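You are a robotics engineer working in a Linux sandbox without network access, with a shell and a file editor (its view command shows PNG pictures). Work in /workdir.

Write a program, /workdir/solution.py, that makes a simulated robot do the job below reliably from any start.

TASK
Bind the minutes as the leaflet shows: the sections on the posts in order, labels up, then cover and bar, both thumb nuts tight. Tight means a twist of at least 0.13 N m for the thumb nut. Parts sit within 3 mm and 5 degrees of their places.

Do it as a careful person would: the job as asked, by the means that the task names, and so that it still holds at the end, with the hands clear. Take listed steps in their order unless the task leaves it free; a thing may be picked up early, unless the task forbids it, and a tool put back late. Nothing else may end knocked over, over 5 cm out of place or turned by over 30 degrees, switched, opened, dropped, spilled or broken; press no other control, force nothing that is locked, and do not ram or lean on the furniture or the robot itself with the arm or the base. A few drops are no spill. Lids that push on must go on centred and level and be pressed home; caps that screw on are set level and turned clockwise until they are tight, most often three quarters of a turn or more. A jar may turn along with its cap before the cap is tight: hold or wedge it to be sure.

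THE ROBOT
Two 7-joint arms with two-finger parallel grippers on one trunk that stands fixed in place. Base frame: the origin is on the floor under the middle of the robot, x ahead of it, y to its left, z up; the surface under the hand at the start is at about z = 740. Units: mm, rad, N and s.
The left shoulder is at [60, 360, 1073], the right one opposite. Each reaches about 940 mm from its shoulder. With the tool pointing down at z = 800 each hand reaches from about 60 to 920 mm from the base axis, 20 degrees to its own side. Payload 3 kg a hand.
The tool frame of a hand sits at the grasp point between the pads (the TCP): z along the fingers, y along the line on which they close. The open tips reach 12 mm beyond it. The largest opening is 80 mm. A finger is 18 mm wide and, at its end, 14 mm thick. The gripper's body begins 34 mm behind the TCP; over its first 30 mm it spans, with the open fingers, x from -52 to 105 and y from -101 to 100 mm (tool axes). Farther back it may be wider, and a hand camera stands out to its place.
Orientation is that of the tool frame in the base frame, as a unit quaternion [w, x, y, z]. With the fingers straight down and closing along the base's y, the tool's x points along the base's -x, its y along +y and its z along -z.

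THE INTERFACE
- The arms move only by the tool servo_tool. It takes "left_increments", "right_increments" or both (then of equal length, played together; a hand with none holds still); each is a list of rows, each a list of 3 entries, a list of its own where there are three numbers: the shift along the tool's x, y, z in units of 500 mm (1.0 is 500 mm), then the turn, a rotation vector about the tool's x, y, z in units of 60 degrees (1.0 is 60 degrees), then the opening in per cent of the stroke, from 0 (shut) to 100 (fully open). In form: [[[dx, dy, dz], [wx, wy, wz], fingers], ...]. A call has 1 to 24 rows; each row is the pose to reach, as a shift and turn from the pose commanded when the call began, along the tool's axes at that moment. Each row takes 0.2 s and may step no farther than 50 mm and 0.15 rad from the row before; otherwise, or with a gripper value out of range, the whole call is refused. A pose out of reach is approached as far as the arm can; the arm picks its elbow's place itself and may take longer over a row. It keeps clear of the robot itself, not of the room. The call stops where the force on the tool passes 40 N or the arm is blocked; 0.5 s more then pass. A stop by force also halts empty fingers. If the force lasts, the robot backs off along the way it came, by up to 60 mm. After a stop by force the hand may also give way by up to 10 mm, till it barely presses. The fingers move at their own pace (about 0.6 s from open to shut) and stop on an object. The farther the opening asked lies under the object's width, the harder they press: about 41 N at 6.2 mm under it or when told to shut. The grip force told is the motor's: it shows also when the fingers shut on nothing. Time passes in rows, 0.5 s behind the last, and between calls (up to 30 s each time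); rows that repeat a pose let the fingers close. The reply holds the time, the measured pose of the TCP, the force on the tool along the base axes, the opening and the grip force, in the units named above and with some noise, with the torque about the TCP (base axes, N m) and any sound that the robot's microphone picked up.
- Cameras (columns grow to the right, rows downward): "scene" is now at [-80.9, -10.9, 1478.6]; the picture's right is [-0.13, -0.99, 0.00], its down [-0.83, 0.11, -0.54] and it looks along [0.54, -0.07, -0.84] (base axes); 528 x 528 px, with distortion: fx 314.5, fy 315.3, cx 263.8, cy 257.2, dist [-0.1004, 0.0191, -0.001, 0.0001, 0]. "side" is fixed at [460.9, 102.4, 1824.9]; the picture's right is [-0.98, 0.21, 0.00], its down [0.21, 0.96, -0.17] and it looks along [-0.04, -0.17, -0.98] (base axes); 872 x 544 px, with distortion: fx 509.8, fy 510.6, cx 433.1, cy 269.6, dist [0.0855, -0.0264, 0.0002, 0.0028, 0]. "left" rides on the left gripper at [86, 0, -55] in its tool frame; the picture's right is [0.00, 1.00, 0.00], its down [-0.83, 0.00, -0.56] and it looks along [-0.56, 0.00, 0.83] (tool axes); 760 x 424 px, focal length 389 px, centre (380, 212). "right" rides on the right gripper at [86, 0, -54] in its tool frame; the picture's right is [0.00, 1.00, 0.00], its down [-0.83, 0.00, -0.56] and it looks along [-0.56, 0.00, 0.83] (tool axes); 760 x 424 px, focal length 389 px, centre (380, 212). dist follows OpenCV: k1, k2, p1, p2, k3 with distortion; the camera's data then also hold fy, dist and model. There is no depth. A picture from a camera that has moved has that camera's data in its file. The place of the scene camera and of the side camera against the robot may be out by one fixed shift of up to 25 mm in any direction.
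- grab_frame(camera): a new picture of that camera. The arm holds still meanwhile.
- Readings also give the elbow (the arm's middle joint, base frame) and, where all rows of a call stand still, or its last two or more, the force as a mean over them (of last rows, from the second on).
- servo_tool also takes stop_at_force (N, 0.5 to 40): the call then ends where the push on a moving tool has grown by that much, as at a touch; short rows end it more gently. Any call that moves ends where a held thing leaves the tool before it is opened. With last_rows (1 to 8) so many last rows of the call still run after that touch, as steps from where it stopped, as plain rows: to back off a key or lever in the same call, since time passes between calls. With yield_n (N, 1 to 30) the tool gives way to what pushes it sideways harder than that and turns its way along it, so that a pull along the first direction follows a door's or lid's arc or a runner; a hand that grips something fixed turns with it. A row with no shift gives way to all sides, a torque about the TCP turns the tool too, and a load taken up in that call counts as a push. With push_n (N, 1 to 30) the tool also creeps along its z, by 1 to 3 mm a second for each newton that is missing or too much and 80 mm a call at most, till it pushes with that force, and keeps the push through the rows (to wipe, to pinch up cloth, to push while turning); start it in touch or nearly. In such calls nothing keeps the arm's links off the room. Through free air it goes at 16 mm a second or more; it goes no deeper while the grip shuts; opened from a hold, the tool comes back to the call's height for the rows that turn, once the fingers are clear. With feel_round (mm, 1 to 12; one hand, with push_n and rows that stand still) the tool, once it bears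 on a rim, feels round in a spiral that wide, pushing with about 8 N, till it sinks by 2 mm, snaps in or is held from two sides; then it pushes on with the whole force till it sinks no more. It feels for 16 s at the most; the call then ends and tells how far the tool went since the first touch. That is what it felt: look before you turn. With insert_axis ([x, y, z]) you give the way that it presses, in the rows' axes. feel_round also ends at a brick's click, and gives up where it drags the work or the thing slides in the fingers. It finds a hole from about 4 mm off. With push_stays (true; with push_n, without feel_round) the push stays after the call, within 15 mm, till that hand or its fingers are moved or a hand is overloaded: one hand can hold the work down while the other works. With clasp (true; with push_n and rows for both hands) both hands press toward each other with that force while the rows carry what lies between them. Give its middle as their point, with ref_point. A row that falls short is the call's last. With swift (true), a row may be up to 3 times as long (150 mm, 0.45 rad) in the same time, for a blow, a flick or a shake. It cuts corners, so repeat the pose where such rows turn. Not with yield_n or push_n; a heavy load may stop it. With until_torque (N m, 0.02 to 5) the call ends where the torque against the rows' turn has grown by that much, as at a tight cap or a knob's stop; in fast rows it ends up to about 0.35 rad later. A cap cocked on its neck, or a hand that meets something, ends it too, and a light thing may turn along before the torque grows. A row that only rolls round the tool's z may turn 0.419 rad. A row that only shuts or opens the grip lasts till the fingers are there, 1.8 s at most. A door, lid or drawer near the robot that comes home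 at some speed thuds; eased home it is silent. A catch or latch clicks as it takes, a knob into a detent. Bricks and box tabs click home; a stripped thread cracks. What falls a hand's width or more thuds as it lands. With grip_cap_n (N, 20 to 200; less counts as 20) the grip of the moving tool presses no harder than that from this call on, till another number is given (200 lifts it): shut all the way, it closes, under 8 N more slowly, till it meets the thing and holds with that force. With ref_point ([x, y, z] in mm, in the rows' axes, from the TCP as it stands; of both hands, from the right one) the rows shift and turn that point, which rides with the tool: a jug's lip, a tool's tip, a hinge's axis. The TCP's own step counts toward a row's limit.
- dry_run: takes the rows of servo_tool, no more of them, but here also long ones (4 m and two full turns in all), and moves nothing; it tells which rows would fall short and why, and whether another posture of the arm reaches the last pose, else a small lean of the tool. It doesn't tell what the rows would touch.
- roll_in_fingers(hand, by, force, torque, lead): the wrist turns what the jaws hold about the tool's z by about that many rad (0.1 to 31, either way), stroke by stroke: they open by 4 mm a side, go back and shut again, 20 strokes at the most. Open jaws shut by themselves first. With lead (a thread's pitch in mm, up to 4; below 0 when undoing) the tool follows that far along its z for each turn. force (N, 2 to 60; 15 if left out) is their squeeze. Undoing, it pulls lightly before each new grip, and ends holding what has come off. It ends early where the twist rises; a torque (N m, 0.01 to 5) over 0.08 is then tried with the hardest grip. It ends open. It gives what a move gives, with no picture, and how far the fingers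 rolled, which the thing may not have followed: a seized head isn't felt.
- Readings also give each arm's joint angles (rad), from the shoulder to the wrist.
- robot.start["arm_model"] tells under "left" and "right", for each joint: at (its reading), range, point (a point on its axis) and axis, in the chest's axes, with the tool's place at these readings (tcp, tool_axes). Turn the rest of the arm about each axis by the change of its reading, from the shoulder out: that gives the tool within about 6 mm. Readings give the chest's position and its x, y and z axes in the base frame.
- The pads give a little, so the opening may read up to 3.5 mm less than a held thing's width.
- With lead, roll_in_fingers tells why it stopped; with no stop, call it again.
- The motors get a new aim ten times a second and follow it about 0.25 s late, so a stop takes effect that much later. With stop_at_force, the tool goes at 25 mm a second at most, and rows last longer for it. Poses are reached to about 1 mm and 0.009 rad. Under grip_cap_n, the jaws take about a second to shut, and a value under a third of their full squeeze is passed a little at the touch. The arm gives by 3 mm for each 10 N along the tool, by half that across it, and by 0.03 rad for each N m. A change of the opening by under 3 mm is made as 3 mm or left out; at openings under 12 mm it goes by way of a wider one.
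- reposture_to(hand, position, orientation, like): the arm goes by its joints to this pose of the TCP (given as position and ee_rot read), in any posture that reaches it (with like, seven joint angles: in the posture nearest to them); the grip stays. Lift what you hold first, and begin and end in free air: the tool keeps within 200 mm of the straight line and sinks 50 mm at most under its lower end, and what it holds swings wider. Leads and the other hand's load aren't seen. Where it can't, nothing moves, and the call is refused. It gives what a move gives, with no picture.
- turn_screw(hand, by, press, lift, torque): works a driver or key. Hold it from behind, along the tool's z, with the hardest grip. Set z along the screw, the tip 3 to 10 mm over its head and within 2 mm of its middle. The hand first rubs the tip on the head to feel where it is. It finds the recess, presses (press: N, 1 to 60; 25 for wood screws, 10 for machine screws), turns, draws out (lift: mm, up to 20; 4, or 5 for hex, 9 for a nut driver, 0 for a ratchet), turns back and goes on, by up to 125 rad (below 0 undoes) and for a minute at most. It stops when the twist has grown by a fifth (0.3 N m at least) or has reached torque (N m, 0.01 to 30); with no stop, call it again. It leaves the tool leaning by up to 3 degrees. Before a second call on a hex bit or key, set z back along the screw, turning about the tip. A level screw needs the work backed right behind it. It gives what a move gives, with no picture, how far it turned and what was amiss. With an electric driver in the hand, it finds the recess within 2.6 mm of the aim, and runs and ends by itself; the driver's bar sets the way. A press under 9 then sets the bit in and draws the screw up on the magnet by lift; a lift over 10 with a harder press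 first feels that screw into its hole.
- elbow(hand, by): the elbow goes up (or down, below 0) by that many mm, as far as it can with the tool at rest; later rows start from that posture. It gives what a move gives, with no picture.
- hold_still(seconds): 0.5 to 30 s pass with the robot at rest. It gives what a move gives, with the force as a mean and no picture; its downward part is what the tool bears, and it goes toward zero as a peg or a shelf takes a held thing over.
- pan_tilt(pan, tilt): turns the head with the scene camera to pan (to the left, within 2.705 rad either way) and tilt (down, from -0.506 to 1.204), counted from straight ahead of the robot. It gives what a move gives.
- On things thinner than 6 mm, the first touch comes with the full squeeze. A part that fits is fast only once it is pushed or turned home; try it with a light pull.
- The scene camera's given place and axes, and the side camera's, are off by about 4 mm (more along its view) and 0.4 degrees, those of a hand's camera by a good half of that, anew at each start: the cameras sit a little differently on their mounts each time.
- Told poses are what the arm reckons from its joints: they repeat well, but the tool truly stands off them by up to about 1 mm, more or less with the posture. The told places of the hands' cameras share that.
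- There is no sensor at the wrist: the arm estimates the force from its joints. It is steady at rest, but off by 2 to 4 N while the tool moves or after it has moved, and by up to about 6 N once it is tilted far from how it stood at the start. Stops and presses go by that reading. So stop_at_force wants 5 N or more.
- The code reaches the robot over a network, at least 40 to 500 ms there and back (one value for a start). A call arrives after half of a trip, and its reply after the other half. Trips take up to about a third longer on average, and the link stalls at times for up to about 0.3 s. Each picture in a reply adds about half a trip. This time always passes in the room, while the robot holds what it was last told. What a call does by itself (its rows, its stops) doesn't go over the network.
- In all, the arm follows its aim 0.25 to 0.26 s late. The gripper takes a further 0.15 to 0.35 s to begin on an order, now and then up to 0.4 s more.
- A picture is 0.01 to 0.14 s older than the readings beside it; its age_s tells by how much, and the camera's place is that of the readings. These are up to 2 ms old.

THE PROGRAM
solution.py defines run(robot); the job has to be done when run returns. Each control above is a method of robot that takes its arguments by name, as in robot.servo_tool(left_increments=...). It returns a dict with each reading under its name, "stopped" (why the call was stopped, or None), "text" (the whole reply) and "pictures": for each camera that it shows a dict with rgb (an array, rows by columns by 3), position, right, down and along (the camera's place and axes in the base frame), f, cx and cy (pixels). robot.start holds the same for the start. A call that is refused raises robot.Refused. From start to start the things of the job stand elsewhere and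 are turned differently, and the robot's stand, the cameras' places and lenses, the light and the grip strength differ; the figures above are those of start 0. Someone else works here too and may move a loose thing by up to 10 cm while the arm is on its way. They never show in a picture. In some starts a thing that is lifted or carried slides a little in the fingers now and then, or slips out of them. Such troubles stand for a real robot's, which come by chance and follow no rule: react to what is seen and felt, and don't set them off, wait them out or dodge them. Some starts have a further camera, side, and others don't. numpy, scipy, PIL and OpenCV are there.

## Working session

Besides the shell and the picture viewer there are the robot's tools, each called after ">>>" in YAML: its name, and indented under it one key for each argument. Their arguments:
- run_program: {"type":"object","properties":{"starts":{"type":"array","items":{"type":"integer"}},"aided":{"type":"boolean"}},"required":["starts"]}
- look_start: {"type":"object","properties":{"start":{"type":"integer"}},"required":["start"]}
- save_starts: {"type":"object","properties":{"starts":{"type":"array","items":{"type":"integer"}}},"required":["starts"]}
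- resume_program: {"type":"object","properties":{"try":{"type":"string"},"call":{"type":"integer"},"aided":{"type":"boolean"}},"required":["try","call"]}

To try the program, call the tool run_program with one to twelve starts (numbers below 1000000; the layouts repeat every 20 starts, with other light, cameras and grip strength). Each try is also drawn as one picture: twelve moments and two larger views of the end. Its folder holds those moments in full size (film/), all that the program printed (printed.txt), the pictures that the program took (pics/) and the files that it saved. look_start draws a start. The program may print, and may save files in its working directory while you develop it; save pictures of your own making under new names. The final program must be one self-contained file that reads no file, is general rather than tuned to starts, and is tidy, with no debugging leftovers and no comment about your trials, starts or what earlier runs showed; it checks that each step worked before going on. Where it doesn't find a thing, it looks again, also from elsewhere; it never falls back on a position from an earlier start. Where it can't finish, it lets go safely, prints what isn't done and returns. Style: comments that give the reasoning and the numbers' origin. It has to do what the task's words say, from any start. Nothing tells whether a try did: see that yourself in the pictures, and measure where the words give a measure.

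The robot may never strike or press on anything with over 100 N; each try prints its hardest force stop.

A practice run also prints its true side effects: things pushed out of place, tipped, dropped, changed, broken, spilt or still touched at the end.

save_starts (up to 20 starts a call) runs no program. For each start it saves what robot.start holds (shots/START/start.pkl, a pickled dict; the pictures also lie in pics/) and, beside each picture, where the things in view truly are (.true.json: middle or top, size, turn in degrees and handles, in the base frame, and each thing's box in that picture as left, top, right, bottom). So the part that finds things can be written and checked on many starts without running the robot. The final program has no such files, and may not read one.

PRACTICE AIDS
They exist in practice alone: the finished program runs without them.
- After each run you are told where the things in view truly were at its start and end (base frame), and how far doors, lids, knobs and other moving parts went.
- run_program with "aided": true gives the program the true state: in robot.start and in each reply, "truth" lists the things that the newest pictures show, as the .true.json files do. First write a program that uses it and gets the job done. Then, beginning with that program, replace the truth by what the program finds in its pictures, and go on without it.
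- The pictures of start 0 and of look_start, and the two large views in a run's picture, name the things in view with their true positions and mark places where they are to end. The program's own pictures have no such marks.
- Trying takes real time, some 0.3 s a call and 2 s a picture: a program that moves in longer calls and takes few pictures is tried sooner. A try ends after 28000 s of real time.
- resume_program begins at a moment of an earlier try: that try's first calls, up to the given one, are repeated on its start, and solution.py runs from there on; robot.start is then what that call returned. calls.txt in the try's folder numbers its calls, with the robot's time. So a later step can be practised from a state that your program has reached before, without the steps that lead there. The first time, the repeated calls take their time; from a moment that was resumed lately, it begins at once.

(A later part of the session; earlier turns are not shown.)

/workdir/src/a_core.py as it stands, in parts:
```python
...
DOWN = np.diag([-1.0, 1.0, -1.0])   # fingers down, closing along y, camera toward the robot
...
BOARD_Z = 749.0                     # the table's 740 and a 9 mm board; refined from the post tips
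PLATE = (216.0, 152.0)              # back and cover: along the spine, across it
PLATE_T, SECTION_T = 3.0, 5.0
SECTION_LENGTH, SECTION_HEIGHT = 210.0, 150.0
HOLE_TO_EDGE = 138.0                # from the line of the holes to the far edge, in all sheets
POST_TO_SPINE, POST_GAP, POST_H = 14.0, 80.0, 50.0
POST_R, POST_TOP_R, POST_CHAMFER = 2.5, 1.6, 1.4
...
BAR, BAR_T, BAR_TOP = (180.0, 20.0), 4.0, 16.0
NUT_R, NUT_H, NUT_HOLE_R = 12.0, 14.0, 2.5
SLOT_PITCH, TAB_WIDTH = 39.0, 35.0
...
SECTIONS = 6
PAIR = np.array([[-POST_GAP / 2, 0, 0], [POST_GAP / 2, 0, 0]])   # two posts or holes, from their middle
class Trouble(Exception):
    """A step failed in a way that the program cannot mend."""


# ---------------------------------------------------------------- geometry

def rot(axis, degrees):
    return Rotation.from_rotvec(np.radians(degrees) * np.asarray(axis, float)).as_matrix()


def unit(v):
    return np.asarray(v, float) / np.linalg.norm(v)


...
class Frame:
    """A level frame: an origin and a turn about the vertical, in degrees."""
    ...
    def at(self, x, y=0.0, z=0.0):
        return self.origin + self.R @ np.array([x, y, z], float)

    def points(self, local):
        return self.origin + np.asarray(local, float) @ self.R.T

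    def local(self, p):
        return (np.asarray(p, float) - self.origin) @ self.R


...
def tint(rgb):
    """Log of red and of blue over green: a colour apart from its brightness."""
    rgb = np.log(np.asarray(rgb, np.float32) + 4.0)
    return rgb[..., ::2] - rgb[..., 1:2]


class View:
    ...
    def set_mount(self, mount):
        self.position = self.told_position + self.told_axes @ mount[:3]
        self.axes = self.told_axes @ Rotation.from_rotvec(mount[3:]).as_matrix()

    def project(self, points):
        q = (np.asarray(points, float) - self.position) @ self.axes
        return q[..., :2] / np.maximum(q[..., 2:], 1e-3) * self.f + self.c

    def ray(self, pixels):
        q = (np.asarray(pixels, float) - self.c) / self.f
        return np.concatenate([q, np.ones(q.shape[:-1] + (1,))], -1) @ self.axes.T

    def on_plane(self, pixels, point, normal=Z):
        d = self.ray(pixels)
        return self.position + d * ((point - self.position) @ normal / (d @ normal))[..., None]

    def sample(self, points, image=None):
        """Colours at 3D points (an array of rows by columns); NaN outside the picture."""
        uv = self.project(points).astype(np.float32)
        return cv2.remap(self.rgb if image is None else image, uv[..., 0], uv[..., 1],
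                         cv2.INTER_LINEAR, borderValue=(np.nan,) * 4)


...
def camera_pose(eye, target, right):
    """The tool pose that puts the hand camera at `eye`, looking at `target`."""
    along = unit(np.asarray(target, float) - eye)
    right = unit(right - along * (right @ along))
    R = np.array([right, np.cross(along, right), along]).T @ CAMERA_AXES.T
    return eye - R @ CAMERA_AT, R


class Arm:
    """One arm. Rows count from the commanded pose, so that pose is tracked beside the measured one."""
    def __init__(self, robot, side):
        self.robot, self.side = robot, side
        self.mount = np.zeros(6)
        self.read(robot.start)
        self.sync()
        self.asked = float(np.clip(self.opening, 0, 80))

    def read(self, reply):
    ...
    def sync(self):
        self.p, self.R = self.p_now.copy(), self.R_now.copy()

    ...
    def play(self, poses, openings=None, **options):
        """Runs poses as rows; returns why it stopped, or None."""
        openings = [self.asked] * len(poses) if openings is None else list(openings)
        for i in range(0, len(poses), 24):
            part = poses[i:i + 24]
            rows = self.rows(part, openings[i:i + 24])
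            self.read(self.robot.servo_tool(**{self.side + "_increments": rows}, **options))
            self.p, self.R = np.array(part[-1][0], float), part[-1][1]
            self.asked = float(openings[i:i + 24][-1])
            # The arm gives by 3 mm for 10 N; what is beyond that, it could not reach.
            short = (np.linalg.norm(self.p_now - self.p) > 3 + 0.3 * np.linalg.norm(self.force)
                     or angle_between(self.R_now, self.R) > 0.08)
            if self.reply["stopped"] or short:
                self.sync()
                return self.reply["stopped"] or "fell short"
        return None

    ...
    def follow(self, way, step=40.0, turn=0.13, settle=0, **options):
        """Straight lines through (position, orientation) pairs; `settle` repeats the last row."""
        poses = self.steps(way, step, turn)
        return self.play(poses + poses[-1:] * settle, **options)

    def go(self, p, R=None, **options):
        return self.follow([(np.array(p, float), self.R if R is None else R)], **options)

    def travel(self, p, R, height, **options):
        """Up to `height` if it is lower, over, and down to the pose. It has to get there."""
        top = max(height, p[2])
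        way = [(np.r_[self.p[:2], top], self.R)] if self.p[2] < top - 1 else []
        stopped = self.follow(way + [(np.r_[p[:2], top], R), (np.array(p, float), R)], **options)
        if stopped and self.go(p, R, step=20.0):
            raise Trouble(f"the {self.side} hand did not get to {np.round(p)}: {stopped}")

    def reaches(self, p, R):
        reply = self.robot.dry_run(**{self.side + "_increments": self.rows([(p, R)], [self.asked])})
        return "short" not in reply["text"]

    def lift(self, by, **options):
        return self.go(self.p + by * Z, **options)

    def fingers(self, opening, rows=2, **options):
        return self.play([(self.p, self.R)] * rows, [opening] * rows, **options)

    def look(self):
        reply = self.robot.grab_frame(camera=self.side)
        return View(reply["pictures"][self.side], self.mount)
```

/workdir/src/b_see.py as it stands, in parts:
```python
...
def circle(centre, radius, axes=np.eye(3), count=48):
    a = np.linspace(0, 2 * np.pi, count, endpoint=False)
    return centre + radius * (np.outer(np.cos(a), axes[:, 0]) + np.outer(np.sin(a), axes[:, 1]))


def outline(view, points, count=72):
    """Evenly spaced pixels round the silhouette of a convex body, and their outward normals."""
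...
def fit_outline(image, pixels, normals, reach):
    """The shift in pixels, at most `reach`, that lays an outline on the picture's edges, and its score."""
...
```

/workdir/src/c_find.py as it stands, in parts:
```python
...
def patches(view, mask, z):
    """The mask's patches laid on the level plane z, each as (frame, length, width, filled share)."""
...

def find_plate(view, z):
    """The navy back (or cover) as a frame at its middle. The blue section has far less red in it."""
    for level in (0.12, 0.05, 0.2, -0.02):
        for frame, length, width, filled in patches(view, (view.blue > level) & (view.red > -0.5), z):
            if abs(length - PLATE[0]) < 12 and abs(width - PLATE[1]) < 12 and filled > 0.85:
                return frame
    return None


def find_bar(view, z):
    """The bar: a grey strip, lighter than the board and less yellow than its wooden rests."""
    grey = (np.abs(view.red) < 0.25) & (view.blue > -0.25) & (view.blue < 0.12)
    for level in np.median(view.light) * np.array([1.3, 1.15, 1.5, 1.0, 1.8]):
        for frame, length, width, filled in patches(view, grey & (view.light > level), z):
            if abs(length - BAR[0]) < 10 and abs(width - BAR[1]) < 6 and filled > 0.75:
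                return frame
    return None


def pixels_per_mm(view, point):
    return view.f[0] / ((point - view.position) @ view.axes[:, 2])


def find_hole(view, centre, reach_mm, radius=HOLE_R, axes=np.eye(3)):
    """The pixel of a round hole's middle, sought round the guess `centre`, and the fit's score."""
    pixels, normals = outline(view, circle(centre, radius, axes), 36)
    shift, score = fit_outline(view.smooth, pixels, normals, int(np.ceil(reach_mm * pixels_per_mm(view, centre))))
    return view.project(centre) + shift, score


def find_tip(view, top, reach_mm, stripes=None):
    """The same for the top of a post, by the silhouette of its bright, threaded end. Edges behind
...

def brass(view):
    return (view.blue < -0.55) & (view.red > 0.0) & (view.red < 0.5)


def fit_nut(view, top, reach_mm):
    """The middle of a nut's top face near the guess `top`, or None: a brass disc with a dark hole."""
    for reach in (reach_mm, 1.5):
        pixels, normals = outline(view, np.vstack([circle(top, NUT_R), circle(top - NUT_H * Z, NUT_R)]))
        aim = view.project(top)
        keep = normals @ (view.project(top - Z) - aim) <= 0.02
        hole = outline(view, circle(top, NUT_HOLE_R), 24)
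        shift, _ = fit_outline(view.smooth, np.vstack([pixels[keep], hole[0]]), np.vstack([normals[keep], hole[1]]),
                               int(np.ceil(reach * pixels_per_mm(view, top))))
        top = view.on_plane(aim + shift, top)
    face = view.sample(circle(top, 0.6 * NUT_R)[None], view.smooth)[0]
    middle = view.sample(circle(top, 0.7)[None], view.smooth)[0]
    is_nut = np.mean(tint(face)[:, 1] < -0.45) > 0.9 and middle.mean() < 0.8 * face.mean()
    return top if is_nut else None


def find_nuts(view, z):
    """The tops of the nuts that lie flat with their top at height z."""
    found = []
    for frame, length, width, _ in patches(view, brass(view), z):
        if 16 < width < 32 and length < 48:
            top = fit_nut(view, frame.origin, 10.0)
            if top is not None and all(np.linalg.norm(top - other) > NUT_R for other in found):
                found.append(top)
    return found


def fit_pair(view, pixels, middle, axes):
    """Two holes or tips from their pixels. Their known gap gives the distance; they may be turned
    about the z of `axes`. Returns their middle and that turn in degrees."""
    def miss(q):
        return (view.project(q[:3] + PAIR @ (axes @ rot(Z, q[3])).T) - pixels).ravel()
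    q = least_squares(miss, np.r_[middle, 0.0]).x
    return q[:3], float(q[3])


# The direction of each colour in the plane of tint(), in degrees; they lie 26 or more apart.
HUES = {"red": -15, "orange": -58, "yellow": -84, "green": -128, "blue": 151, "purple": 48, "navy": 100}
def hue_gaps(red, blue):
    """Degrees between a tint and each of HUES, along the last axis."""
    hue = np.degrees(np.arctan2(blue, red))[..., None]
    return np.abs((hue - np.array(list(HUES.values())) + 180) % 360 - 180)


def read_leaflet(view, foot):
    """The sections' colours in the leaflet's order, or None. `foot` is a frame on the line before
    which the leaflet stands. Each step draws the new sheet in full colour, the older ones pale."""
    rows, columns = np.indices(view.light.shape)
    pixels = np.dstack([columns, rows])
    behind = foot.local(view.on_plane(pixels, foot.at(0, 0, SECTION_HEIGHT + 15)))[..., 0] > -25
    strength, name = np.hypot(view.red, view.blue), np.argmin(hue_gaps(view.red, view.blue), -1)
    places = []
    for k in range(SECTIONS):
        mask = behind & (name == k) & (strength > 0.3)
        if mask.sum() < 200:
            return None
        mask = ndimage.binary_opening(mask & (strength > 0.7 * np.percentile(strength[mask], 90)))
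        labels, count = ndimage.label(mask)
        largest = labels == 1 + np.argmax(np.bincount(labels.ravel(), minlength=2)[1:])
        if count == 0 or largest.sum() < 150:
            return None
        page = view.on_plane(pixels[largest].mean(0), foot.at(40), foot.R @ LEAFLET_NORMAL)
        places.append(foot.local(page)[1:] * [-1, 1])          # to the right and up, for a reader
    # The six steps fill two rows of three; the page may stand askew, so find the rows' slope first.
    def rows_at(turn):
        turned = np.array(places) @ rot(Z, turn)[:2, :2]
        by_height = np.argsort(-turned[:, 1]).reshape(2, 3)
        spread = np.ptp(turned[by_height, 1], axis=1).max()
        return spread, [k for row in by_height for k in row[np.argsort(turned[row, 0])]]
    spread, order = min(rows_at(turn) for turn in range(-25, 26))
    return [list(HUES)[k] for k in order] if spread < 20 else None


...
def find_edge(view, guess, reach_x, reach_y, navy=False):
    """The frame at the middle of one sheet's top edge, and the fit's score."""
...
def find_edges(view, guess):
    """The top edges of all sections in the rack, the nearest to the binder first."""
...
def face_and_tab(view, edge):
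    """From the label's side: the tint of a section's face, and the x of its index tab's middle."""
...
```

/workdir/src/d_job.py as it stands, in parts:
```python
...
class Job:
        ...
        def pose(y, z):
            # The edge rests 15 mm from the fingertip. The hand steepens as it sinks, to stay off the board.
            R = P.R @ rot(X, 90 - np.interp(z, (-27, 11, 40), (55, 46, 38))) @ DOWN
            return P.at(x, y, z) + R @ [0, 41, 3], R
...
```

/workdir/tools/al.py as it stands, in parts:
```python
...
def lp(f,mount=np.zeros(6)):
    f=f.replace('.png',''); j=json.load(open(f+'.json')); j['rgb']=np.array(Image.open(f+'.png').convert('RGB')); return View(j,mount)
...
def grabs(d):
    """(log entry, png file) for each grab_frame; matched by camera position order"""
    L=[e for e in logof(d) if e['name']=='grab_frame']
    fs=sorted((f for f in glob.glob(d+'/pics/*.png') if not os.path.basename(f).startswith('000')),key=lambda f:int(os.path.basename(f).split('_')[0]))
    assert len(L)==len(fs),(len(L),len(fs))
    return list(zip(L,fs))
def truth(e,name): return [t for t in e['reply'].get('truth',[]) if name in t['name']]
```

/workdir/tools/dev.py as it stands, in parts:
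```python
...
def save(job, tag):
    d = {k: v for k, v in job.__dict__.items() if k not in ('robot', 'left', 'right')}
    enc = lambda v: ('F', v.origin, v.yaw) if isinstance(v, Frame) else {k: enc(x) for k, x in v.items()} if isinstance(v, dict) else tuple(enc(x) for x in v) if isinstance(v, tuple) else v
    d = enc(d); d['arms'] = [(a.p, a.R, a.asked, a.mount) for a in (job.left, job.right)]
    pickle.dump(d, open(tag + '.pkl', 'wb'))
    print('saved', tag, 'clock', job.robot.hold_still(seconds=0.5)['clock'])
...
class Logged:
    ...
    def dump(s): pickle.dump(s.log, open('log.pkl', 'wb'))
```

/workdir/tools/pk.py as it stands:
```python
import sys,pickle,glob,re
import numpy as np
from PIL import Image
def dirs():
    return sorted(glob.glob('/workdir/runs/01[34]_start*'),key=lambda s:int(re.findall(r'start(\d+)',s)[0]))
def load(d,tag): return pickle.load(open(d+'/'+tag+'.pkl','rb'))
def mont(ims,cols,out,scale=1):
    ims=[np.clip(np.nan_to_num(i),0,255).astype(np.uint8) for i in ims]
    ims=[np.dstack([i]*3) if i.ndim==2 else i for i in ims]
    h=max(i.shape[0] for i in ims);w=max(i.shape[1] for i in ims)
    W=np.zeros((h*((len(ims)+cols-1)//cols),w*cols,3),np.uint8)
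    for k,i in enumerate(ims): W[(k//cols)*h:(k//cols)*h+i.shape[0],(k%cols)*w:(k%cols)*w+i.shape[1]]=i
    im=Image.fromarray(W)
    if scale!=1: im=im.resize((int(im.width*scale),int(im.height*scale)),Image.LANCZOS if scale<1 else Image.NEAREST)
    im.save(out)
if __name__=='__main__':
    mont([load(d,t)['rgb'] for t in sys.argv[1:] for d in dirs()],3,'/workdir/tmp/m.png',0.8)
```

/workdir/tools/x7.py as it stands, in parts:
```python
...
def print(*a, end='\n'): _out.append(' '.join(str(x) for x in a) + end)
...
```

```bash
cd /workdir; grep -h '^grip ' runs/024_start4/printed.txt runs/024_start3/printed.txt runs/026_start5/out.txt | cut -d' ' -f2 | tr '\n' ' '; cp -r src tmp/src_v1
python - <<'E'
s=open('src/a_core.py').read()
s=s.replace('''    """A step failed in a way that the program cannot mend."""
''','''    """A step failed in a way that the program cannot mend."""


class Dropped(Exception):
    """What a hand held has slipped out of it."""
''')
s=s.replace('''        self.mount = np.zeros(6)
        self.read(robot.start)''','''        self.mount, self.holding = np.zeros(6), False
        self.read(robot.start)''')
s=s.replace('''            # The arm gives by 3 mm for 10 N; what is beyond that, it could not reach.
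''','''            if self.holding and (self.opening < 1.0 or "left the tool" in (self.reply["stopped"] or "")):
                self.holding = False
                self.sync()
                raise Dropped
            # The arm gives by 3 mm for 10 N; what is beyond that, it could not reach.
''')
old=s[s.index('    def travel('):s.index('    def reaches(')]
new='''    def travel(self, p, R, height, exact=True, **options):
        """Up to `height` if it is lower, over, and down to the pose. If `exact`, it has to get there."""
        top = max(height, p[2])
        way = [(np.r_[self.p[:2], top], self.R)] if self.p[2] < top - 1 else []
        stopped = self.follow(way + [(np.r_[p[:2], top], R), (np.array(p, float), R)], **options)
        if stopped and self.go(p, R, step=20.0, settle=2) and exact:
            raise Trouble(f"the {self.side} hand did not get to {np.round(p)}: {stopped}")

'''
s=s.replace(old,new)
s=s.replace('''    def look(self):''','''    def grip(self, width):
        """Shuts the fingers. They hold the thing if they stop near its width; the pads give a little."""
        self.fingers(0.0, rows=4)
        self.holding = max(width - 4.0, 1.0) < self.opening < width + 2.0
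        return self.holding

    def release(self, opening):
        self.holding = False
        self.fingers(opening, rows=3)

    def look(self):''')
open('src/a_core.py','w').write(s)

s=open('src/c_find.py').read()
hues=s[s.index('# The direction of each colour'):s.index('def read_leaflet(')]
s=s.replace(hues,'')
old=s[s.index('def find_plate('):s.index('def find_bar(')]
new=hues+'''def coloured(red, blue, colour, level):
    """Where tints are of one of HUES, and stronger than `level`."""
    nearest = np.argmin(hue_gaps(red, blue), -1)
    return (nearest == list(HUES).index(colour)) & (np.hypot(red, blue) > level)


def sheet_masks(view, colour):
    """Masks of a sheet's colour, at several levels since light and cameras differ. Navy is too
    weak a colour for a steady hue; the blue section has far less red in it."""
    if colour == "navy":
        return ((view.blue > level) & (view.red > -0.5) for level in (0.12, 0.05, 0.2, -0.02))
    return (coloured(view.red, view.blue, colour, level) for level in (0.5, 0.35, 0.65, 0.25))


def find_flat_sheet(view, colour, z):
    """A sheet that lies level, as a frame at its middle. A tab adds 11 mm to a section's width."""
    for mask in sheet_masks(view, colour):
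        for frame, length, width, filled in patches(view, mask, z):
            if abs(length - PLATE[0]) < 14 and abs(width - PLATE[1]) < 14 and filled > 0.8:
                return frame
    return None


'''
s=s.replace(old,new)
old=s[s.index('def brass('):s.index('def fit_pair(')]
new='''def fit_nut(view, top, reach_mm):
    """The middle of a nut's top face near the guess `top`, and the fit's score. It is 0 unless
    there is a yellowish disc with a dark hole."""
    for reach in (reach_mm, 1.5):
        pixels, normals = outline(view, np.vstack([circle(top, NUT_R), circle(top - NUT_H * Z, NUT_R)]))
        aim = view.project(top)
        keep = normals @ (view.project(top - Z) - aim) <= 0.02
        hole = outline(view, circle(top, NUT_HOLE_R), 24)
        shift, score = fit_outline(view.smooth, np.vstack([pixels[keep], hole[0]]),
                                   np.vstack([normals[keep], hole[1]]),
                                   int(np.ceil(reach * pixels_per_mm(view, top))))
        top = view.on_plane(aim + shift, top)
    face = view.sample(circle(top, 0.6 * NUT_R)[None], view.smooth)[0]
    middle = view.sample(circle(top, 0.7)[None], view.smooth)[0]
    is_nut = np.mean(tint(face)[:, 1] < -0.3) > 0.9 and middle.mean() < 0.8 * face.mean()
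    return top, score * is_nut


def find_nuts(view, z):
    """The tops of the nuts that lie flat, laid on the level plane z."""
    found, brass = [], (view.blue < -0.55) & (view.red > 0.0) & (view.red < 0.5)
    for frame, length, width, _ in patches(view, brass, z):
        if 16 < width < 36 and length < 56:
            top, score = fit_nut(view, frame.origin, 10.0)
            if score > 0.2 and all(np.linalg.norm(top - other) > NUT_R for other in found):
                found.append(top)
    return found


def triangulate(views, pixels):
    """The point nearest to the rays through one pixel of each view."""
    across = [np.eye(3) - np.outer(d, d) for d in (unit(v.ray(at)) for v, at in zip(views, pixels))]
    return np.linalg.solve(sum(across), sum(a @ v.position for a, v in zip(across, views)))


'''
s=s.replace(old,new)
open('src/c_find.py','w').write(s)
E
cat > tools/t16.py <<'E'
import sys; sys.path.insert(0,'tools')
from al import *
order=['orange','purple','blue','green','yellow','red','navy']
for d in ('024_start3','024_start4','026_start5','026_start6','026_start11','026_start14'):
    d='runs/'+d
    st=pickle.load(open(d+'/end.pkl','rb')); mount=st['arms'][0][3]; fl=st['floor']
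    for e,f in grabs(d):
        if 'measure_posts' not in e['where']: continue
        v=lp(f,mount); t=truth(e,'binder back')[0]; P=Frame([t['centre'][0],t['centre'][1]+62,fl+50],t['yaw']+90)
        px=np.array([find_tip(v,top,4.0,P.R@X)[0] for top in P.points(PAIR)]); a,b=v.on_plane(px,P.origin); P=Frame((a+b)/2,np.degrees(np.arctan2(*(b-a)[1::-1])))
        on=[x for x in e['reply']['truth'] if ('section' in x['name'] or 'cover' in x['name']) and x['tilt']<10]
        n=len(on)
        if n==0: continue
        c=order[n-1]; h=3+5*min(n,6)+3*(n==7)
        ys=np.arange(6,20,0.5); r=[]
        for x in (-98,0,98):
            tt=tint(v.sample(P.points([[[x,y,h-50] for y in ys]]),v.smooth))[0]
            m=coloured(tt[:,0],tt[:,1],c,0.25 if c!='navy' else 0.08); r.append(float(ys[np.argmin(m)]))
        g=P.points(np.dstack([*np.meshgrid(np.arange(-100,101,5.),np.arange(-132,-19,4.)),np.full((29,41),h-50)]))
        tt=tint(v.sample(g,v.smooth)); m=coloured(tt[...,0],tt[...,1],c,0.25 if c!='navy' else 0.08)
        bar=find_bar(v,fl+40)
        print(d[5:],c,r,'share %.2f'%m.mean(),'far %.2f'%m[:4].mean(),np.nanmedian(tt.reshape(-1,2),0),None if bar is None else (P.local(bar.origin),round(bar.yaw-P.yaw,1)))
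E
python tools/t16.py
```

```text
5.0 5.0 5.0 5.0 5.0 5.0 2.6 4.8 4.8 4.8 4.8 4.8 4.8 2.7 4.9 4.9 4.9 4.9 4.9 4.9 2.9 024_start3 orange [13.0, 13.0, 13.0] share 0.80 far 1.00 [ 0.45 -0.56] (array([-158.19,  -56.21,  -10.  ]), -90.0)
024_start3 purple [12.0, 12.5, 12.0] share 0.80 far 1.00 [0.23 0.35] (array([-158.7 ,  -53.77,  -10.  ]), -90.1)
024_start3 blue [11.5, 12.0, 12.5] share 0.78 far 1.00 [-0.41  0.25] (array([-158.7 ,  -53.75,  -10.  ]), -90.1)
024_start3 green [12.5, 12.5, 13.0] share 0.80 far 1.00 [-0.48 -0.38] (array([-158.17,  -50.9 ,  -10.  ]), -90.1)
024_start3 yellow [13.0, 13.0, 13.5] share 0.81 far 1.00 [ 0.12 -0.8 ] (array([-158.11,  -52.15,  -10.  ]), -89.8)
024_start3 red [12.5, 12.5, 12.5] share 0.80 far 1.00 [ 0.72 -0.08] (array([-158.23,  -50.98,  -10.  ]), -90.1)
024_start3 navy [14.0, 14.5, 11.0] share 0.77 far 0.99 [-0.08  0.16] (array([-158.21,  -53.75,  -10.  ]), -90.2)
024_start3 navy [13.0, 13.0, 6.0] share 0.77 far 0.94 [-0.08  0.16] (array([-159.04,  -54.09,  -10.  ]), -90.4)
024_start3 navy [9.5, 6.0, 8.0] share 0.79 far 0.96 [-0.08  0.16] (array([ -0.83,  -3.16, -10.  ]), 1.8)
024_start4 orange [12.5, 13.0, 13.5] share 0.79 far 1.00 [ 0.46 -0.57] None
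024_start4 purple [12.0, 12.0, 12.5] share 0.78 far 0.99 [0.23 0.37] None
024_start4 blue [12.0, 12.5, 12.5] share 0.78 far 1.00 [-0.44  0.29] None
024_start4 green [13.0, 12.5, 12.0] share 0.79 far 1.00 [-0.5  -0.38] None
024_start4 yellow [13.0, 13.0, 13.0] share 0.81 far 1.00 [ 0.11 -0.83] None
024_start4 red [12.5, 12.5, 12.5] share 0.81 far 1.00 [ 0.74 -0.08] None
024_start4 navy [14.5, 14.0, 6.0] share 0.78 far 0.99 [-0.1   0.17] None
024_start4 navy [12.5, 12.5, 10.0] share 0.76 far 0.93 [-0.11  0.2 ] None
024_start4 navy [10.0, 6.0, 12.5] share 0.77 far 0.93 [-0.11  0.2 ] (array([ -0.45,  -3.1 , -10.  ]), 0.9)
026_start5 orange [13.0, 13.0, 13.0] share 0.81 far 1.00 [ 0.55 -0.64] None
026_start5 purple [12.0, 12.5, 12.5] share 0.79 far 1.00 [0.31 0.32] None
026_start5 blue [11.5, 12.0, 12.5] share 0.78 far 1.00 [-0.35  0.25] None
026_start5 blue [12.0, 12.0, 12.0] share 0.78 far 1.00 [-0.35  0.24] None
026_start5 green [12.5, 13.0, 13.0] share 0.80 far 1.00 [-0.41 -0.43] None
026_start5 green [11.5, 13.0, 13.5] share 0.80 far 1.00 [-0.4  -0.44] None
026_start5 yellow [12.0, 12.5, 13.0] share 0.81 far 1.00 [ 0.2 -0.9] None
026_start5 red [12.0, 12.5, 12.5] share 0.81 far 1.00 [ 0.83 -0.13] None
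026_start5 navy [15.0, 16.0, 16.0] share 0.80 far 0.99 [-0.    0.13] None
026_start5 navy [14.0, 14.5, 14.5] share 0.81 far 0.94 [-0.07  0.23] None
026_start5 navy [15.0, 6.0, 13.0] share 0.79 far 0.94 [-0.08  0.24] (array([ -0.22,  -1.53, -10.  ]), -0.3)
026_start6 orange [12.5, 13.0, 13.0] share 0.80 far 1.00 [ 0.47 -0.55] (array([-161.76,  -56.35,  -10.  ]), 89.9)
026_start6 purple [12.0, 12.0, 12.0] share 0.77 far 0.96 [0.26 0.36] (array([-161.78,  -56.42,  -10.  ]), 90.1)
026_start6 blue [12.0, 12.0, 12.0] share 0.77 far 0.94 [-0.39  0.27] (array([-161.85,  -56.93,  -10.  ]), 90.0)
026_start6 blue [12.5, 11.5, 11.5] share 0.78 far 0.94 [-0.38  0.27] (array([-160.96,  -54.38,  -10.  ]), 90.1)
026_start6 green [12.5, 13.0, 12.5] share 0.78 far 1.00 [-0.45 -0.37] (array([-160.27,  -54.16,  -10.  ]), 90.6)
026_start6 green [12.0, 12.5, 13.0] share 0.78 far 1.00 [-0.43 -0.37] (array([-159.78,  -50.88,  -10.  ]), 91.3)
026_start6 green [12.0, 12.5, 13.0] share 0.78 far 1.00 [-0.43 -0.37] (array([-158.92,  -49.93,  -10.  ]), 91.6)
026_start6 green [12.5, 12.5, 12.5] share 0.78 far 1.00 [-0.43 -0.37] (array([-159.37,  -49.01,  -10.  ]), 92.3)
026_start11 orange [12.5, 13.0, 13.0] share 0.80 far 1.00 [ 0.47 -0.61] None
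026_start11 purple [11.5, 12.0, 12.5] share 0.80 far 1.00 [0.25 0.33] None
026_start11 blue [12.0, 12.0, 12.5] share 0.80 far 1.00 [-0.42  0.26] None
026_start14 orange [13.0, 13.5, 14.0] share 0.80 far 1.00 [ 0.46 -0.52] None
026_start14 purple [12.5, 12.5, 12.5] share 0.80 far 1.00 [0.25 0.37] None
026_start14 blue [12.0, 12.5, 12.0] share 0.78 far 1.00 [-0.39  0.28] None
026_start14 blue [12.0, 12.0, 11.5] share 0.78 far 1.00 [-0.37  0.28] None
026_start14 blue [12.5, 12.0, 12.0] share 0.78 far 1.00 [-0.38  0.28] None
026_start14 blue [12.0, 12.0, 12.0] share 0.78 far 1.00 [-0.37  0.28] None
```

```bash
cd /workdir; python - <<'E'
s=open('src/c_find.py').read()
old=s[s.index('def find_flat_sheet('):s.index('def pixels_per_mm(')]
new='''def find_spine(view, colour, z):
    """The middle of the left long edge of a sheet that lies level, as a frame. A section is 6 mm
    shorter than the cover, and its tab makes it 9 mm wider."""
    for mask in sheet_masks(view, colour):
        for frame, length, width, filled in patches(view, mask, z):
            if abs(length - PLATE[0]) < 14 and abs(width - PLATE[1]) < 14 and filled > 0.8:
                return Frame(frame.at(0, width / 2), frame.yaw)
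    return None


def lies_flat(view, top, colour):
    """Whether a sheet lies on the posts with its label up. `top` is the frame between the posts
    where its upper face should be; a sheet that hangs 4 mm higher seems to end short of the spine."""
    def tints(xs, ys):
        return tint(view.sample(top.points([[[x, y, 0] for x in xs] for y in ys]), view.smooth)).reshape(-1, 2)
    face = tints(range(-100, 101, 5), range(-132, -19, 4))
    own = np.nanmedian(face, 0)
    on_face, at_spine = (np.mean(np.linalg.norm(t - own, axis=1) < 0.4 * np.linalg.norm(own) + 0.04)
                         for t in (face, tints((-80, -60, -20, 0, 20, 60, 80), [9.5])))
    print("flat", own, round(on_face, 2), round(at_spine, 2))  # DBG
    # The label covers a fifth of the face.
    return hue_gaps(*own)[list(HUES).index(colour)] < 35 and 0.55 < on_face < 0.93 and at_spine > 0.7


def find_bars(view, z):
    """What may be the bar: grey strips, lighter than the board and less yellow than the rests."""
    grey = (np.abs(view.red) < 0.25) & (view.blue > -0.25) & (view.blue < 0.12)
    for level in np.median(view.light) * np.array([1.3, 1.15, 1.5, 1.0, 1.8, 2.3]):
        for frame, length, width, filled in patches(view, grey & (view.light > level), z):
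            if abs(length - BAR[0]) < 14 and abs(width - BAR[1]) < 6 and filled > 0.75:
                yield frame


'''
s=s.replace(old,new)
open('src/c_find.py','w').write(s)
E
cat > src/d_job.py <<'E'


# ---------------------------------------------------------------- the job

HIGH = 1120.0           # a hand at this height clears the leaflet, the tallest thing here
CARRY = 326.0           # over the board: a hanging sheet's foot is then 15 mm over the other tabs
LOW = 90.0              # over the board: fingertips and a held nut clear the posts and their nuts
ROOM = 300.0            # from the posts to the rack, for the tilted hand and its wrist
HOOK_TILT = 35.0        # steeper, a hole's rim slides off the post's flat top
SHEET_GRIP = 9.0        # from a sheet's edge in to the TCP: the whole pad is on it
NUT_GRIP = 2.5          # from a nut's top up to the TCP; the fingertips stay 4 mm over the board
TIGHT = 0.13            # N m, as the task asks
FINGER, FINGER_TIP = (18.0, 14.0), 12.0     # a fingertip's width and thickness; its end beyond the TCP
ACROSS = rot(Z, -90) @ DOWN                 # fingers down, closing along x, camera on the left
# The hand as boxes in the tool frame: the fingertips (open by 40 mm), the fingers and the body.
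HAND = np.array([[[-9, -34, -34], [9, 34, 12]], [[-14, -50, -99], [14, 50, -12]],
                 [[-52, -101, -300], [105, 101, -34]]])


def thickness_of(colour):
    return PLATE_T if colour == "navy" else SECTION_T


class Bench:
    """What is known of the things on the board, and how it is found out."""

    def __init__(self, robot):
        self.robot = robot
        self.left, self.right = Arm(robot, "left"), Arm(robot, "right")
        self.floor = BOARD_Z        # height of the board's top
        self.top = "navy"           # colour of the uppermost sheet on the posts
        self.stack = PLATE_T        # height of the sheets on the posts, with the back
        self.posts = None           # frame between the two tips; its y points to the spine
        self.home = None            # where that frame was at first
        self.rack = None            # frame on the board, in the slot nearest to the binder
        self.slots = {}             # colour: (frame on the top edge, x of the tab), while in the rack
        self.rests = None           # frame on the bar's top while it lay on its rests
        self.bar = None             # the same frame, as long as the bar is loose
        self.nuts = []              # tops of the loose nuts
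        self.nut_on = [False, False]

    def look_from(self, arm, eye, target, right=Y, height=0.0, **options):
        """A picture tells its own place, so it does no harm if the arm falls a little short."""
        arm.travel(*camera_pose(np.array(eye, float), target, right), height, exact=False, **options)
        return arm.look()

    def park(self, arm):
        side = 1.0 if arm is self.left else -1.0
        arm.travel(np.array([420.0, 430.0 * side, HIGH]), DOWN, HIGH)

    def board(self, x, y, z=0.0):
        """A point over the board, counted from the posts' first place."""
        return self.home.at(x, y, z - POST_H)

    # ------------------------------------------------------------ the binder

    def find_binder(self):
        """Finds the binder from high above, by the sheet on top."""
        near = np.array([480.0, 80.0]) if self.posts is None else self.posts.at(0, -60)[:2]
        for x, y in near + [(0, 0), (0, -140), (120, -20), (-100, -20), (0, 140)]:
            view = self.look_from(self.left, [x - 100, y, self.floor + 480], [x, y, self.floor], height=HIGH)
            spine = find_spine(view, self.top, self.floor + self.stack)
            if spine is not None:
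                self.posts = Frame(spine.at(0, -POST_TO_SPINE, POST_H - self.stack), spine.yaw)
                return
        raise Trouble("the binder is not in sight")

    def watch_pose(self):
        """From here the left camera looks along the holes of a tilted sheet, clear of the right hand."""
        return camera_pose(self.posts.at(0, 118, 130), self.posts.at(0, -12, 0), self.posts.R @ X)

    def feel_tips(self, P):
        """Steep views leave the height in doubt by 2 mm, so two fingertips rest on the posts' tips."""
        hand = self.left
        hand.asked = POST_GAP - FINGER[1]
        hand.travel(P.at(0, 0, FINGER_TIP + 8), P.R @ ACROSS, P.origin[2] + 45)
        hand.lift(-12, step=3.0, settle=2)
        height, touched = hand.p_now[2] - FINGER_TIP, hand.p_now[2] - hand.p[2] > 0.8
        hand.asked = 80.0
        hand.lift(40)
        return height if touched else None

    def calibrate(self):
        """The left camera sits some mm off its told place, and the posts want half a mm. Seen from
        four sides, the two tips tell both where they are and where the camera is."""
        P, views = self.posts, []
        for p, R in ((P.at(15, 0, 45), P.R @ DOWN), (P.at(0, -15, 45), P.R @ ACROSS),
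                     (P.at(-15, 0, 45), P.R @ rot(Z, -150) @ DOWN), self.watch_pose()):
            self.left.travel(p, R, P.origin[2] + (45 if views else 150), exact=False, settle=3)
            views.append(self.left.look())

        def tips_at(q):
            for view in views:
                view.set_mount(q[:6])
            return Frame(q[6:9], q[9]).points(PAIR)

        def miss(q, height, doubt):
            tips = tips_at(q)
            seen = np.ravel([view.project(tips) - at for view, at in zip(views, pixels)])
            # In units of what is to be expected: 0.5 px, and 2.5 mm and 0.004 rad for the mount.
            return np.r_[seen / 0.5, q[:3] / 2.5, q[3:6] / 0.004, (q[8] - height) / doubt]

        def solve(q, height, doubt):
            return least_squares(miss, q, x_scale="jac", loss="soft_l1", f_scale=2.0, args=(height, doubt))
        # The second round seeks the tips only where the first puts them; that mends a false find.
        q = np.r_[self.left.mount, P.origin, P.yaw]
        for reach in (8.0, 3.0):
            tips = tips_at(q)
            pixels = [[find_tip(view, top, reach)[0] for top in tips] for view in views]
            fit = solve(q, P.origin[2], 2.0)
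            q = fit.x
            print("calibration", q.round(3), np.abs(fit.fun).max().round(1))  # DBG
        height = self.feel_tips(Frame(q[6:9], q[9])) if np.abs(fit.fun).max() < 5 else None
        if height is None:
            return False
        q = solve(q, height, 0.15).x
        print("calibration", q.round(3))  # DBG
        self.left.mount, self.posts, self.floor = q[:6], Frame(q[6:9], q[9]), height - POST_H
        return True

    def see_posts(self, view, reach):
        """Follows the posts as the loose binder shifts. The tips' gap has to give their known height."""
        P = self.posts
        found = [find_tip(view, top, reach, P.R @ X) for top in P.points(PAIR)]
        pixels = np.array([pixel for pixel, _ in found])
        seen, turn = fit_pair(view, pixels, P.origin, P.R)
        print("posts", (seen - P.origin).round(1), round(turn, 2), [round(s, 2) for _, s in found])  # DBG
        if min(score for _, score in found) < 0.45 or abs(seen[2] - P.origin[2]) > 1.2 or abs(turn) > reach:
            return False
        self.posts = Frame(view.on_plane(pixels, P.origin).mean(0), P.yaw + turn)
        return True

    def measure_posts(self, reach=5.0):
        """Measures the posts from the watching pose, and returns that picture."""
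        for attempt, (x, y) in enumerate(((0, 118), (0, 70), (0, 118), (30, 90), (-30, 118))):
            if attempt in (2, 4):
                self.find_binder()
            P = self.posts
            view = self.look_from(self.left, P.at(x, y, 130), P.at(x, y - 130), P.R @ X, P.origin[2] + 45, settle=3)
            if self.see_posts(view, 12.0 if attempt else reach):
                return view
        raise Trouble("the posts are not in sight")

    # ------------------------------------------------------------ leaflet and rack

    def leaflet_foot(self):
        """The leaflet stands behind the board, whose far edge is 125 mm from the binder's middle."""
        return Frame(self.board(140, 0), self.home.yaw)

    def read_order(self):
        for x, y, z in ((-85, -50, 410), (-120, 20, 440), (-120, -120, 440), (-160, -50, 480)):
            view = self.look_from(self.left, self.board(x, y, z), self.board(295, y, 150), self.home.R @ Y,
                                  self.floor + 300)
            order = read_leaflet(view, self.leaflet_foot())
            if order:
                return order
        raise Trouble("the leaflet could not be read")

    def read_rack(self):
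        """Which colour stands in which slot. The cover is in the slot that shows no white pages."""
        guess = Frame(self.board(-15, -320, SECTION_HEIGHT), self.home.yaw)
        for x, y in ((-110, 200), (-60, 160), (-140, 240), (-25, 200), (-110, 100)):
            view = self.look_from(self.right, guess.at(x, y, 255), guess.at(5, y - 190), guess.R @ Y, HIGH)
            edges = find_edges(view, guess)
            if len(edges) < SECTIONS:
                continue
            first = edges[0]
            local = first.local([edge.origin for edge in edges])
            index = np.round(-local[:, 1] / SLOT_PITCH).astype(int)
            if np.abs(local[:, 1] + index * SLOT_PITCH).max() > 8 or index[-1] > SECTIONS:
                continue
            middle = np.median(local[:, 0])
            edges = [Frame(first.at(middle, y), first.yaw) for y in local[:, 1]]
            colours, tabs = zip(*(face_and_tab(view, edge) for edge in edges))
            gaps = hue_gaps(*np.transpose(colours))[:, :SECTIONS]
            which, names = linear_sum_assignment(np.nan_to_num(gaps, nan=180.0) ** 2)
            print("rack", edges[0].origin, first.yaw, gaps[which, names].round(), np.array(tabs))  # DBG
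            if gaps[which, names].max() < 40:
                self.slots = {list(HUES)[n]: (edges[k], tabs[k]) for k, n in zip(which, names)}
                free = min(set(range(SECTIONS + 1)) - set(index))
                self.slots["navy"] = Frame(first.at(middle, -free * SLOT_PITCH, 2), first.yaw), None
                self.rack = Frame(first.at(middle, 0, -SECTION_HEIGHT), first.yaw)
                return
        raise Trouble("the sections in the rack could not be told apart")

    # ------------------------------------------------------------ bar and nuts

    def survey_left(self):
        """Views of the board's left part, where the bar and the nuts lie; each from a new place."""
        self.left.asked = 80.0
        for x, y, z in ((-15, 150, 430), (40, 220, 380), (40, 60, 380), (-60, 220, 400), (-60, -40, 430)):
            yield self.look_from(self.left, self.board(x - 70, y, z), self.board(x, y), self.home.R @ Y,
                                 self.floor + 200)

    def look_close(self, point, R):
        """A picture from 50 mm short of a grip. Parts and posts are all measured from this offset,
        so what is left of the camera's error is the same for both and drops out."""
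        self.left.travel(point + R @ [-20, 0, -50], R, self.floor + LOW, settle=3)
        return self.left.look()

    def find_bar(self):
        """The bar is the strip with two dark holes; the board's edge can look like it, but has none."""
        for view in self.survey_left():
            for z in (BAR_TOP, self.stack + BAR_T):
                for strip in find_bars(view, self.floor + z):
                    holes = [find_hole(view, hole, 4.0) for hole in strip.points(PAIR)]
                    print("strip", strip.origin, strip.yaw, [round(s, 2) for _, s in holes])  # DBG
                    if min(score for _, score in holes) > 0.4:
                        self.bar = strip
                        return view
        raise Trouble("the bar is not in sight")

    def find_nuts(self):
        """Seeks the loose nuts; one that has fallen may lie on the binder."""
        self.nuts = []
        for view in self.survey_left():
            for top in find_nuts(view, self.floor + NUT_H):
                raised = view.on_plane(view.project(top), top + self.stack * Z)
                x, y, _ = self.posts.local(raised)
                if abs(x) < PLATE[0] / 2 and -HOLE_TO_EDGE < y < POST_TO_SPINE:
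                    top = raised
                known = self.nuts + [tip for tip, on in zip(self.posts.points(PAIR), self.nut_on) if on]
                if all(np.linalg.norm((top - other)[:2]) > 1.5 * NUT_R for other in known):
                    self.nuts.append(top)
            if len(self.nuts) >= self.nut_on.count(False):
                return
        if not self.nuts:
            raise Trouble("no loose thumb nut is in sight")

    def see_nut(self, view, guess):
        """The top of the nut near `guess`, or None. Its size in the picture tells whether it lies
        lower, beside the board, or higher, on the bar."""
        top = min(find_nuts(view, guess[2]) or [guess], key=lambda top: np.linalg.norm(top - guess))
        top, score = fit_nut(view, top, 6.0)
        for dz in (-BOARD_T, BAR_T) if score < 0.55 else ():
            other, other_score = fit_nut(view, view.on_plane(view.project(top), guess + dz * Z), 2.0)
            if other_score > score + 0.08:
                top, score = other, other_score
        print("nut", top - guess, round(score, 2))  # DBG
        return top if score > 0.3 and np.linalg.norm(top - guess) < 20 else None

    def obstacles(self, others):
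        """Points on top of what stands on and behind the board, with the nuts at `others`."""
        def grid(xs, ys, z):
            return [[x, y, z] for x in np.arange(xs[0], xs[1] + 1, 4.0) for y in np.arange(ys[0], ys[1] + 1, 4.0)]
        points = [self.posts.points(grid((-108, 108), (-138, 14), self.stack - POST_H))]
        points += [circle(tip + 4 * Z, NUT_R) if on else circle(tip, POST_R)
                   for tip, on in zip(self.posts.points(PAIR), self.nut_on)]
        points += [circle(top, NUT_R) for top in others]
        points += [self.rests.points(grid((x - 6, x + 6), (-30, 30), -BAR_T)) for x in (-65, 65)]
        if self.bar is not None:
            points.append(self.bar.points(grid((-90, 90), (-10, 10), 0)))
        page = [[0.7 * (z + BOARD_T), y, z] for y in range(-400, 401, 20) for z in range(0, 260, 10)]
        return np.vstack(points + [self.leaflet_foot().points(page)])

    def nut_grips(self, top, others):
        """Orientations of the hand for gripping a nut, the roomiest and plainest first."""
        points, ranked = self.obstacles(others), []
        points = points[points[:, 2] > top[2] - NUT_H + 2]      # not what it lies on
        for yaw in range(-165, 16, 15):
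            for lean in (0, -8, 8, -15, 15):
                R = self.home.R @ rot(Z, yaw) @ DOWN @ rot(Y, lean)
                q = (points - top - NUT_GRIP * Z) @ R
                room = min(np.maximum(low - q, q - high).max(1).min() for low, high in HAND)
                ranked.append((min(room, 12.0) - 0.25 * abs(lean) - 0.01 * abs(yaw), R))
        return [R for _, R in sorted(ranked, key=lambda entry: -entry[0])]
E
cat > src/f_sheets.py <<'E'


class Sheets(Bench):
    """Taking the sheets from the rack and threading them on the posts."""

    def make_room(self):
        """The back lies loose. Two fingertips push it by its posts, away from the rack, as far as
        the hand needs or the bar's rests allow."""
        for _ in range(3):
            P, hand, way = self.posts, self.left, self.rack.R @ Y
            distance = min(ROOM - self.rack.local(P.origin)[1], (self.rests.origin - P.origin) @ way - 48)
            if distance < 20:
                return
            low, touch = self.stack - POST_H + FINGER_TIP + 8, FINGER[0] / 2 + POST_R
            hand.asked = POST_GAP - FINGER[1]
            hand.travel(P.at(0, -touch - 8, low), P.R @ ACROSS, P.origin[2] + 45)
            hand.go(P.origin + (distance - touch) * way + low * Z, self.rack.R @ ACROSS, step=8.0)
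            self.posts = Frame(hand.p + touch * way - low * Z, self.rack.yaw)
            hand.follow([(hand.p - 8 * way, hand.R), (hand.p - 8 * way + 80 * Z, hand.R)])
            hand.asked = 80.0
            self.measure_posts(8.0)

    def take_from_slot(self, colour):
        """Takes a sheet by its top edge, beside the tab. Returns the x of that grip, or None."""
        hand, (edge, tab) = self.right, self.slots[colour]
        hand.asked = 80.0
        for x, reach_x, reach_y in ((-100, 0, 10), (-60, 110, 14)):
            view = self.look_from(hand, edge.at(x, 0, 255), edge.at(5), edge.R @ Y, self.floor + CARRY)
            seen, score = find_edge(view, edge, reach_x, reach_y, colour == "navy")
            print("edge", edge.local(seen.origin).round(1), round(score, 2))  # DBG
            if score > 0.4:
                break
        else:
            return None
        clear = (TAB_WIDTH + FINGER[0]) / 2 + 6
        grip = 0.0 if tab is None or abs(tab) > clear else tab - np.sign(tab or 1) * clear
        hand.asked = 22.0                       # the open fingers then fit between the neighbours
        hand.travel(seen.at(grip, 0, 35), seen.R @ DOWN, self.floor + CARRY)
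        hand.go(seen.at(grip, 0, -SHEET_GRIP), step=15.0, settle=1)
        if not hand.grip(thickness_of(colour)):
            hand.release(22.0)
            hand.lift(50)
            return None
        hand.go(np.r_[hand.p[:2], self.floor + CARRY], step=25.0)
        return grip

    def see_holes(self, view, mouth, axes, thickness, reach):
        """The middle between the held sheet's holes, on its underside, and the sheet's turn."""
        top = mouth + thickness * axes[:, 2]
        found = [find_hole(view, top + axes @ p, reach, axes=axes) for p in PAIR]
        middle, turn = fit_pair(view, np.array([pixel for pixel, _ in found]), top, axes)
        score = min(score for _, score in found)
        print("holes", self.posts.local(middle - thickness * axes[:, 2]).round(1), (middle - top).round(1), round(turn, 2), round(score, 2), self.right.force)  # DBG
        if score < 0.4 or np.linalg.norm(middle - top) > 2 * reach:
            return None, 0.0
        return middle - thickness * axes[:, 2], turn

    def hook(self, grip, thickness):
        """Sets the holes of the held sheet on the tips, guided by the left camera."""
        P, hand = self.posts, self.right
        axes = P.R @ rot(X, -HOOK_TILT)             # of the sheet: along the spine, to it, its normal
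        R = P.R @ rot(X, 90 - HOOK_TILT) @ DOWN
        lever = axes @ [grip, SHEET_GRIP - HOLE_TO_EDGE, thickness / 2]     # from the holes to the hand
        if hand.p[2] > self.floor + CARRY - 10:
            hand.go(np.r_[P.at(grip, -170)[:2], hand.p[2]])
        hand.go(P.at(0, -35, 45) + lever, R)
        # At the first stop the tips still show beside the sheet, in case the binder has moved.
        for k, (y, z) in enumerate(((-8, 20), (1, 4), (1, 4), (1, 4))):
            aim = P.at(0, y, z)
            hand.go(aim + lever, R, step=12.0, settle=3)
            view = self.left.look()
            mouth, turn = self.see_holes(view, aim, axes, thickness, 5.0 if k else 14.0)
            if mouth is None or (k == 0 and not self.see_posts(view, 2.0)):
                return False
            level = rot(axes[:, 2], -turn if abs(turn) > 0.3 else 0.0)
            lever, R = level @ (hand.p - mouth), level @ R
            if k and abs(P.local(mouth)[0]) < 1.0 and abs(turn) < 0.6:
                break
        # Down till the rim rests on the tips, then toward the hand till it drops over them.
        hand.follow([(P.at(0, 1, -4.4) + lever, R), (P.at(0, -3.1, -5.4) + lever, R)], step=1.5, settle=1)
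        mouth, _ = self.see_holes(self.left.look(), P.at(0, -1.8, -2.9), axes, thickness, 3.0)
        # Seated, the tips stand about 3 mm into the holes; with no tip under it the sheet is at 6.
        return mouth is not None and 0.5 < (P.origin - mouth) @ axes[:, 2] < 5.3

    def lower(self):
        """Opens the fingers and lets the sheet's far edge down on the lower one. The sheet turns on
        the tips till it is flat enough to slide down the posts; then the finger is drawn away."""
        P, hand = self.posts, self.right
        hand.holding = False
        hand.play([(hand.p, hand.R)] * 8, np.linspace(8, 80, 8))
        x = P.local(hand.p)[0]

        def pose(y, z):
            # The edge rests 15 mm from the fingertip. The hand steepens as it sinks, to stay off the board.
            R = P.R @ rot(X, 90 - np.interp(z, (-27, 11, 40), (55, 46, 38))) @ DOWN
            return P.at(x, y, z) + R @ [0, 41, 3], R
        last = self.stack - POST_H + 23             # the finger's corner hangs 20 mm under that point
        way = [pose(-np.interp(z, (-27, 11, 21, 40), (139.5, 137.5, 136.5, 131)), z)
               for z in np.linspace(40, last, 8)]
        hand.follow(way + [pose(-160, last)], step=4.0, turn=0.03)
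        hand.follow([(hand.p + 70 * Z, hand.R), (np.r_[P.at(x, -330)[:2], self.floor + CARRY], P.R @ DOWN)])

    def press_down(self, height):
        """Two fingertips between the posts push down a sheet that has caught on them."""
        P, hand = self.posts, self.left
        hand.asked = 30.0
        hand.travel(P.at(0, 0, FINGER_TIP + 10), P.R @ ACROSS, P.origin[2] + 45)
        hand.go(P.at(0, 0, FINGER_TIP + height - POST_H + 1), step=5.0, stop_at_force=8)
        hand.go(P.at(0, 0, 60))
        hand.asked = 80.0

    def is_threaded(self, colour):
        height = self.stack + thickness_of(colour)
        for attempt in range(2):
            if attempt:
                self.press_down(height)
            self.left.travel(*self.watch_pose(), self.posts.origin[2] + 45, settle=3)
            view = self.left.look()
            if self.see_posts(view, 7.0):
                if lies_flat(view, Frame(self.posts.at(0, 0, height - POST_H), self.posts.yaw), colour):
                    return True
            elif not attempt:
                self.top, below = colour, self.top
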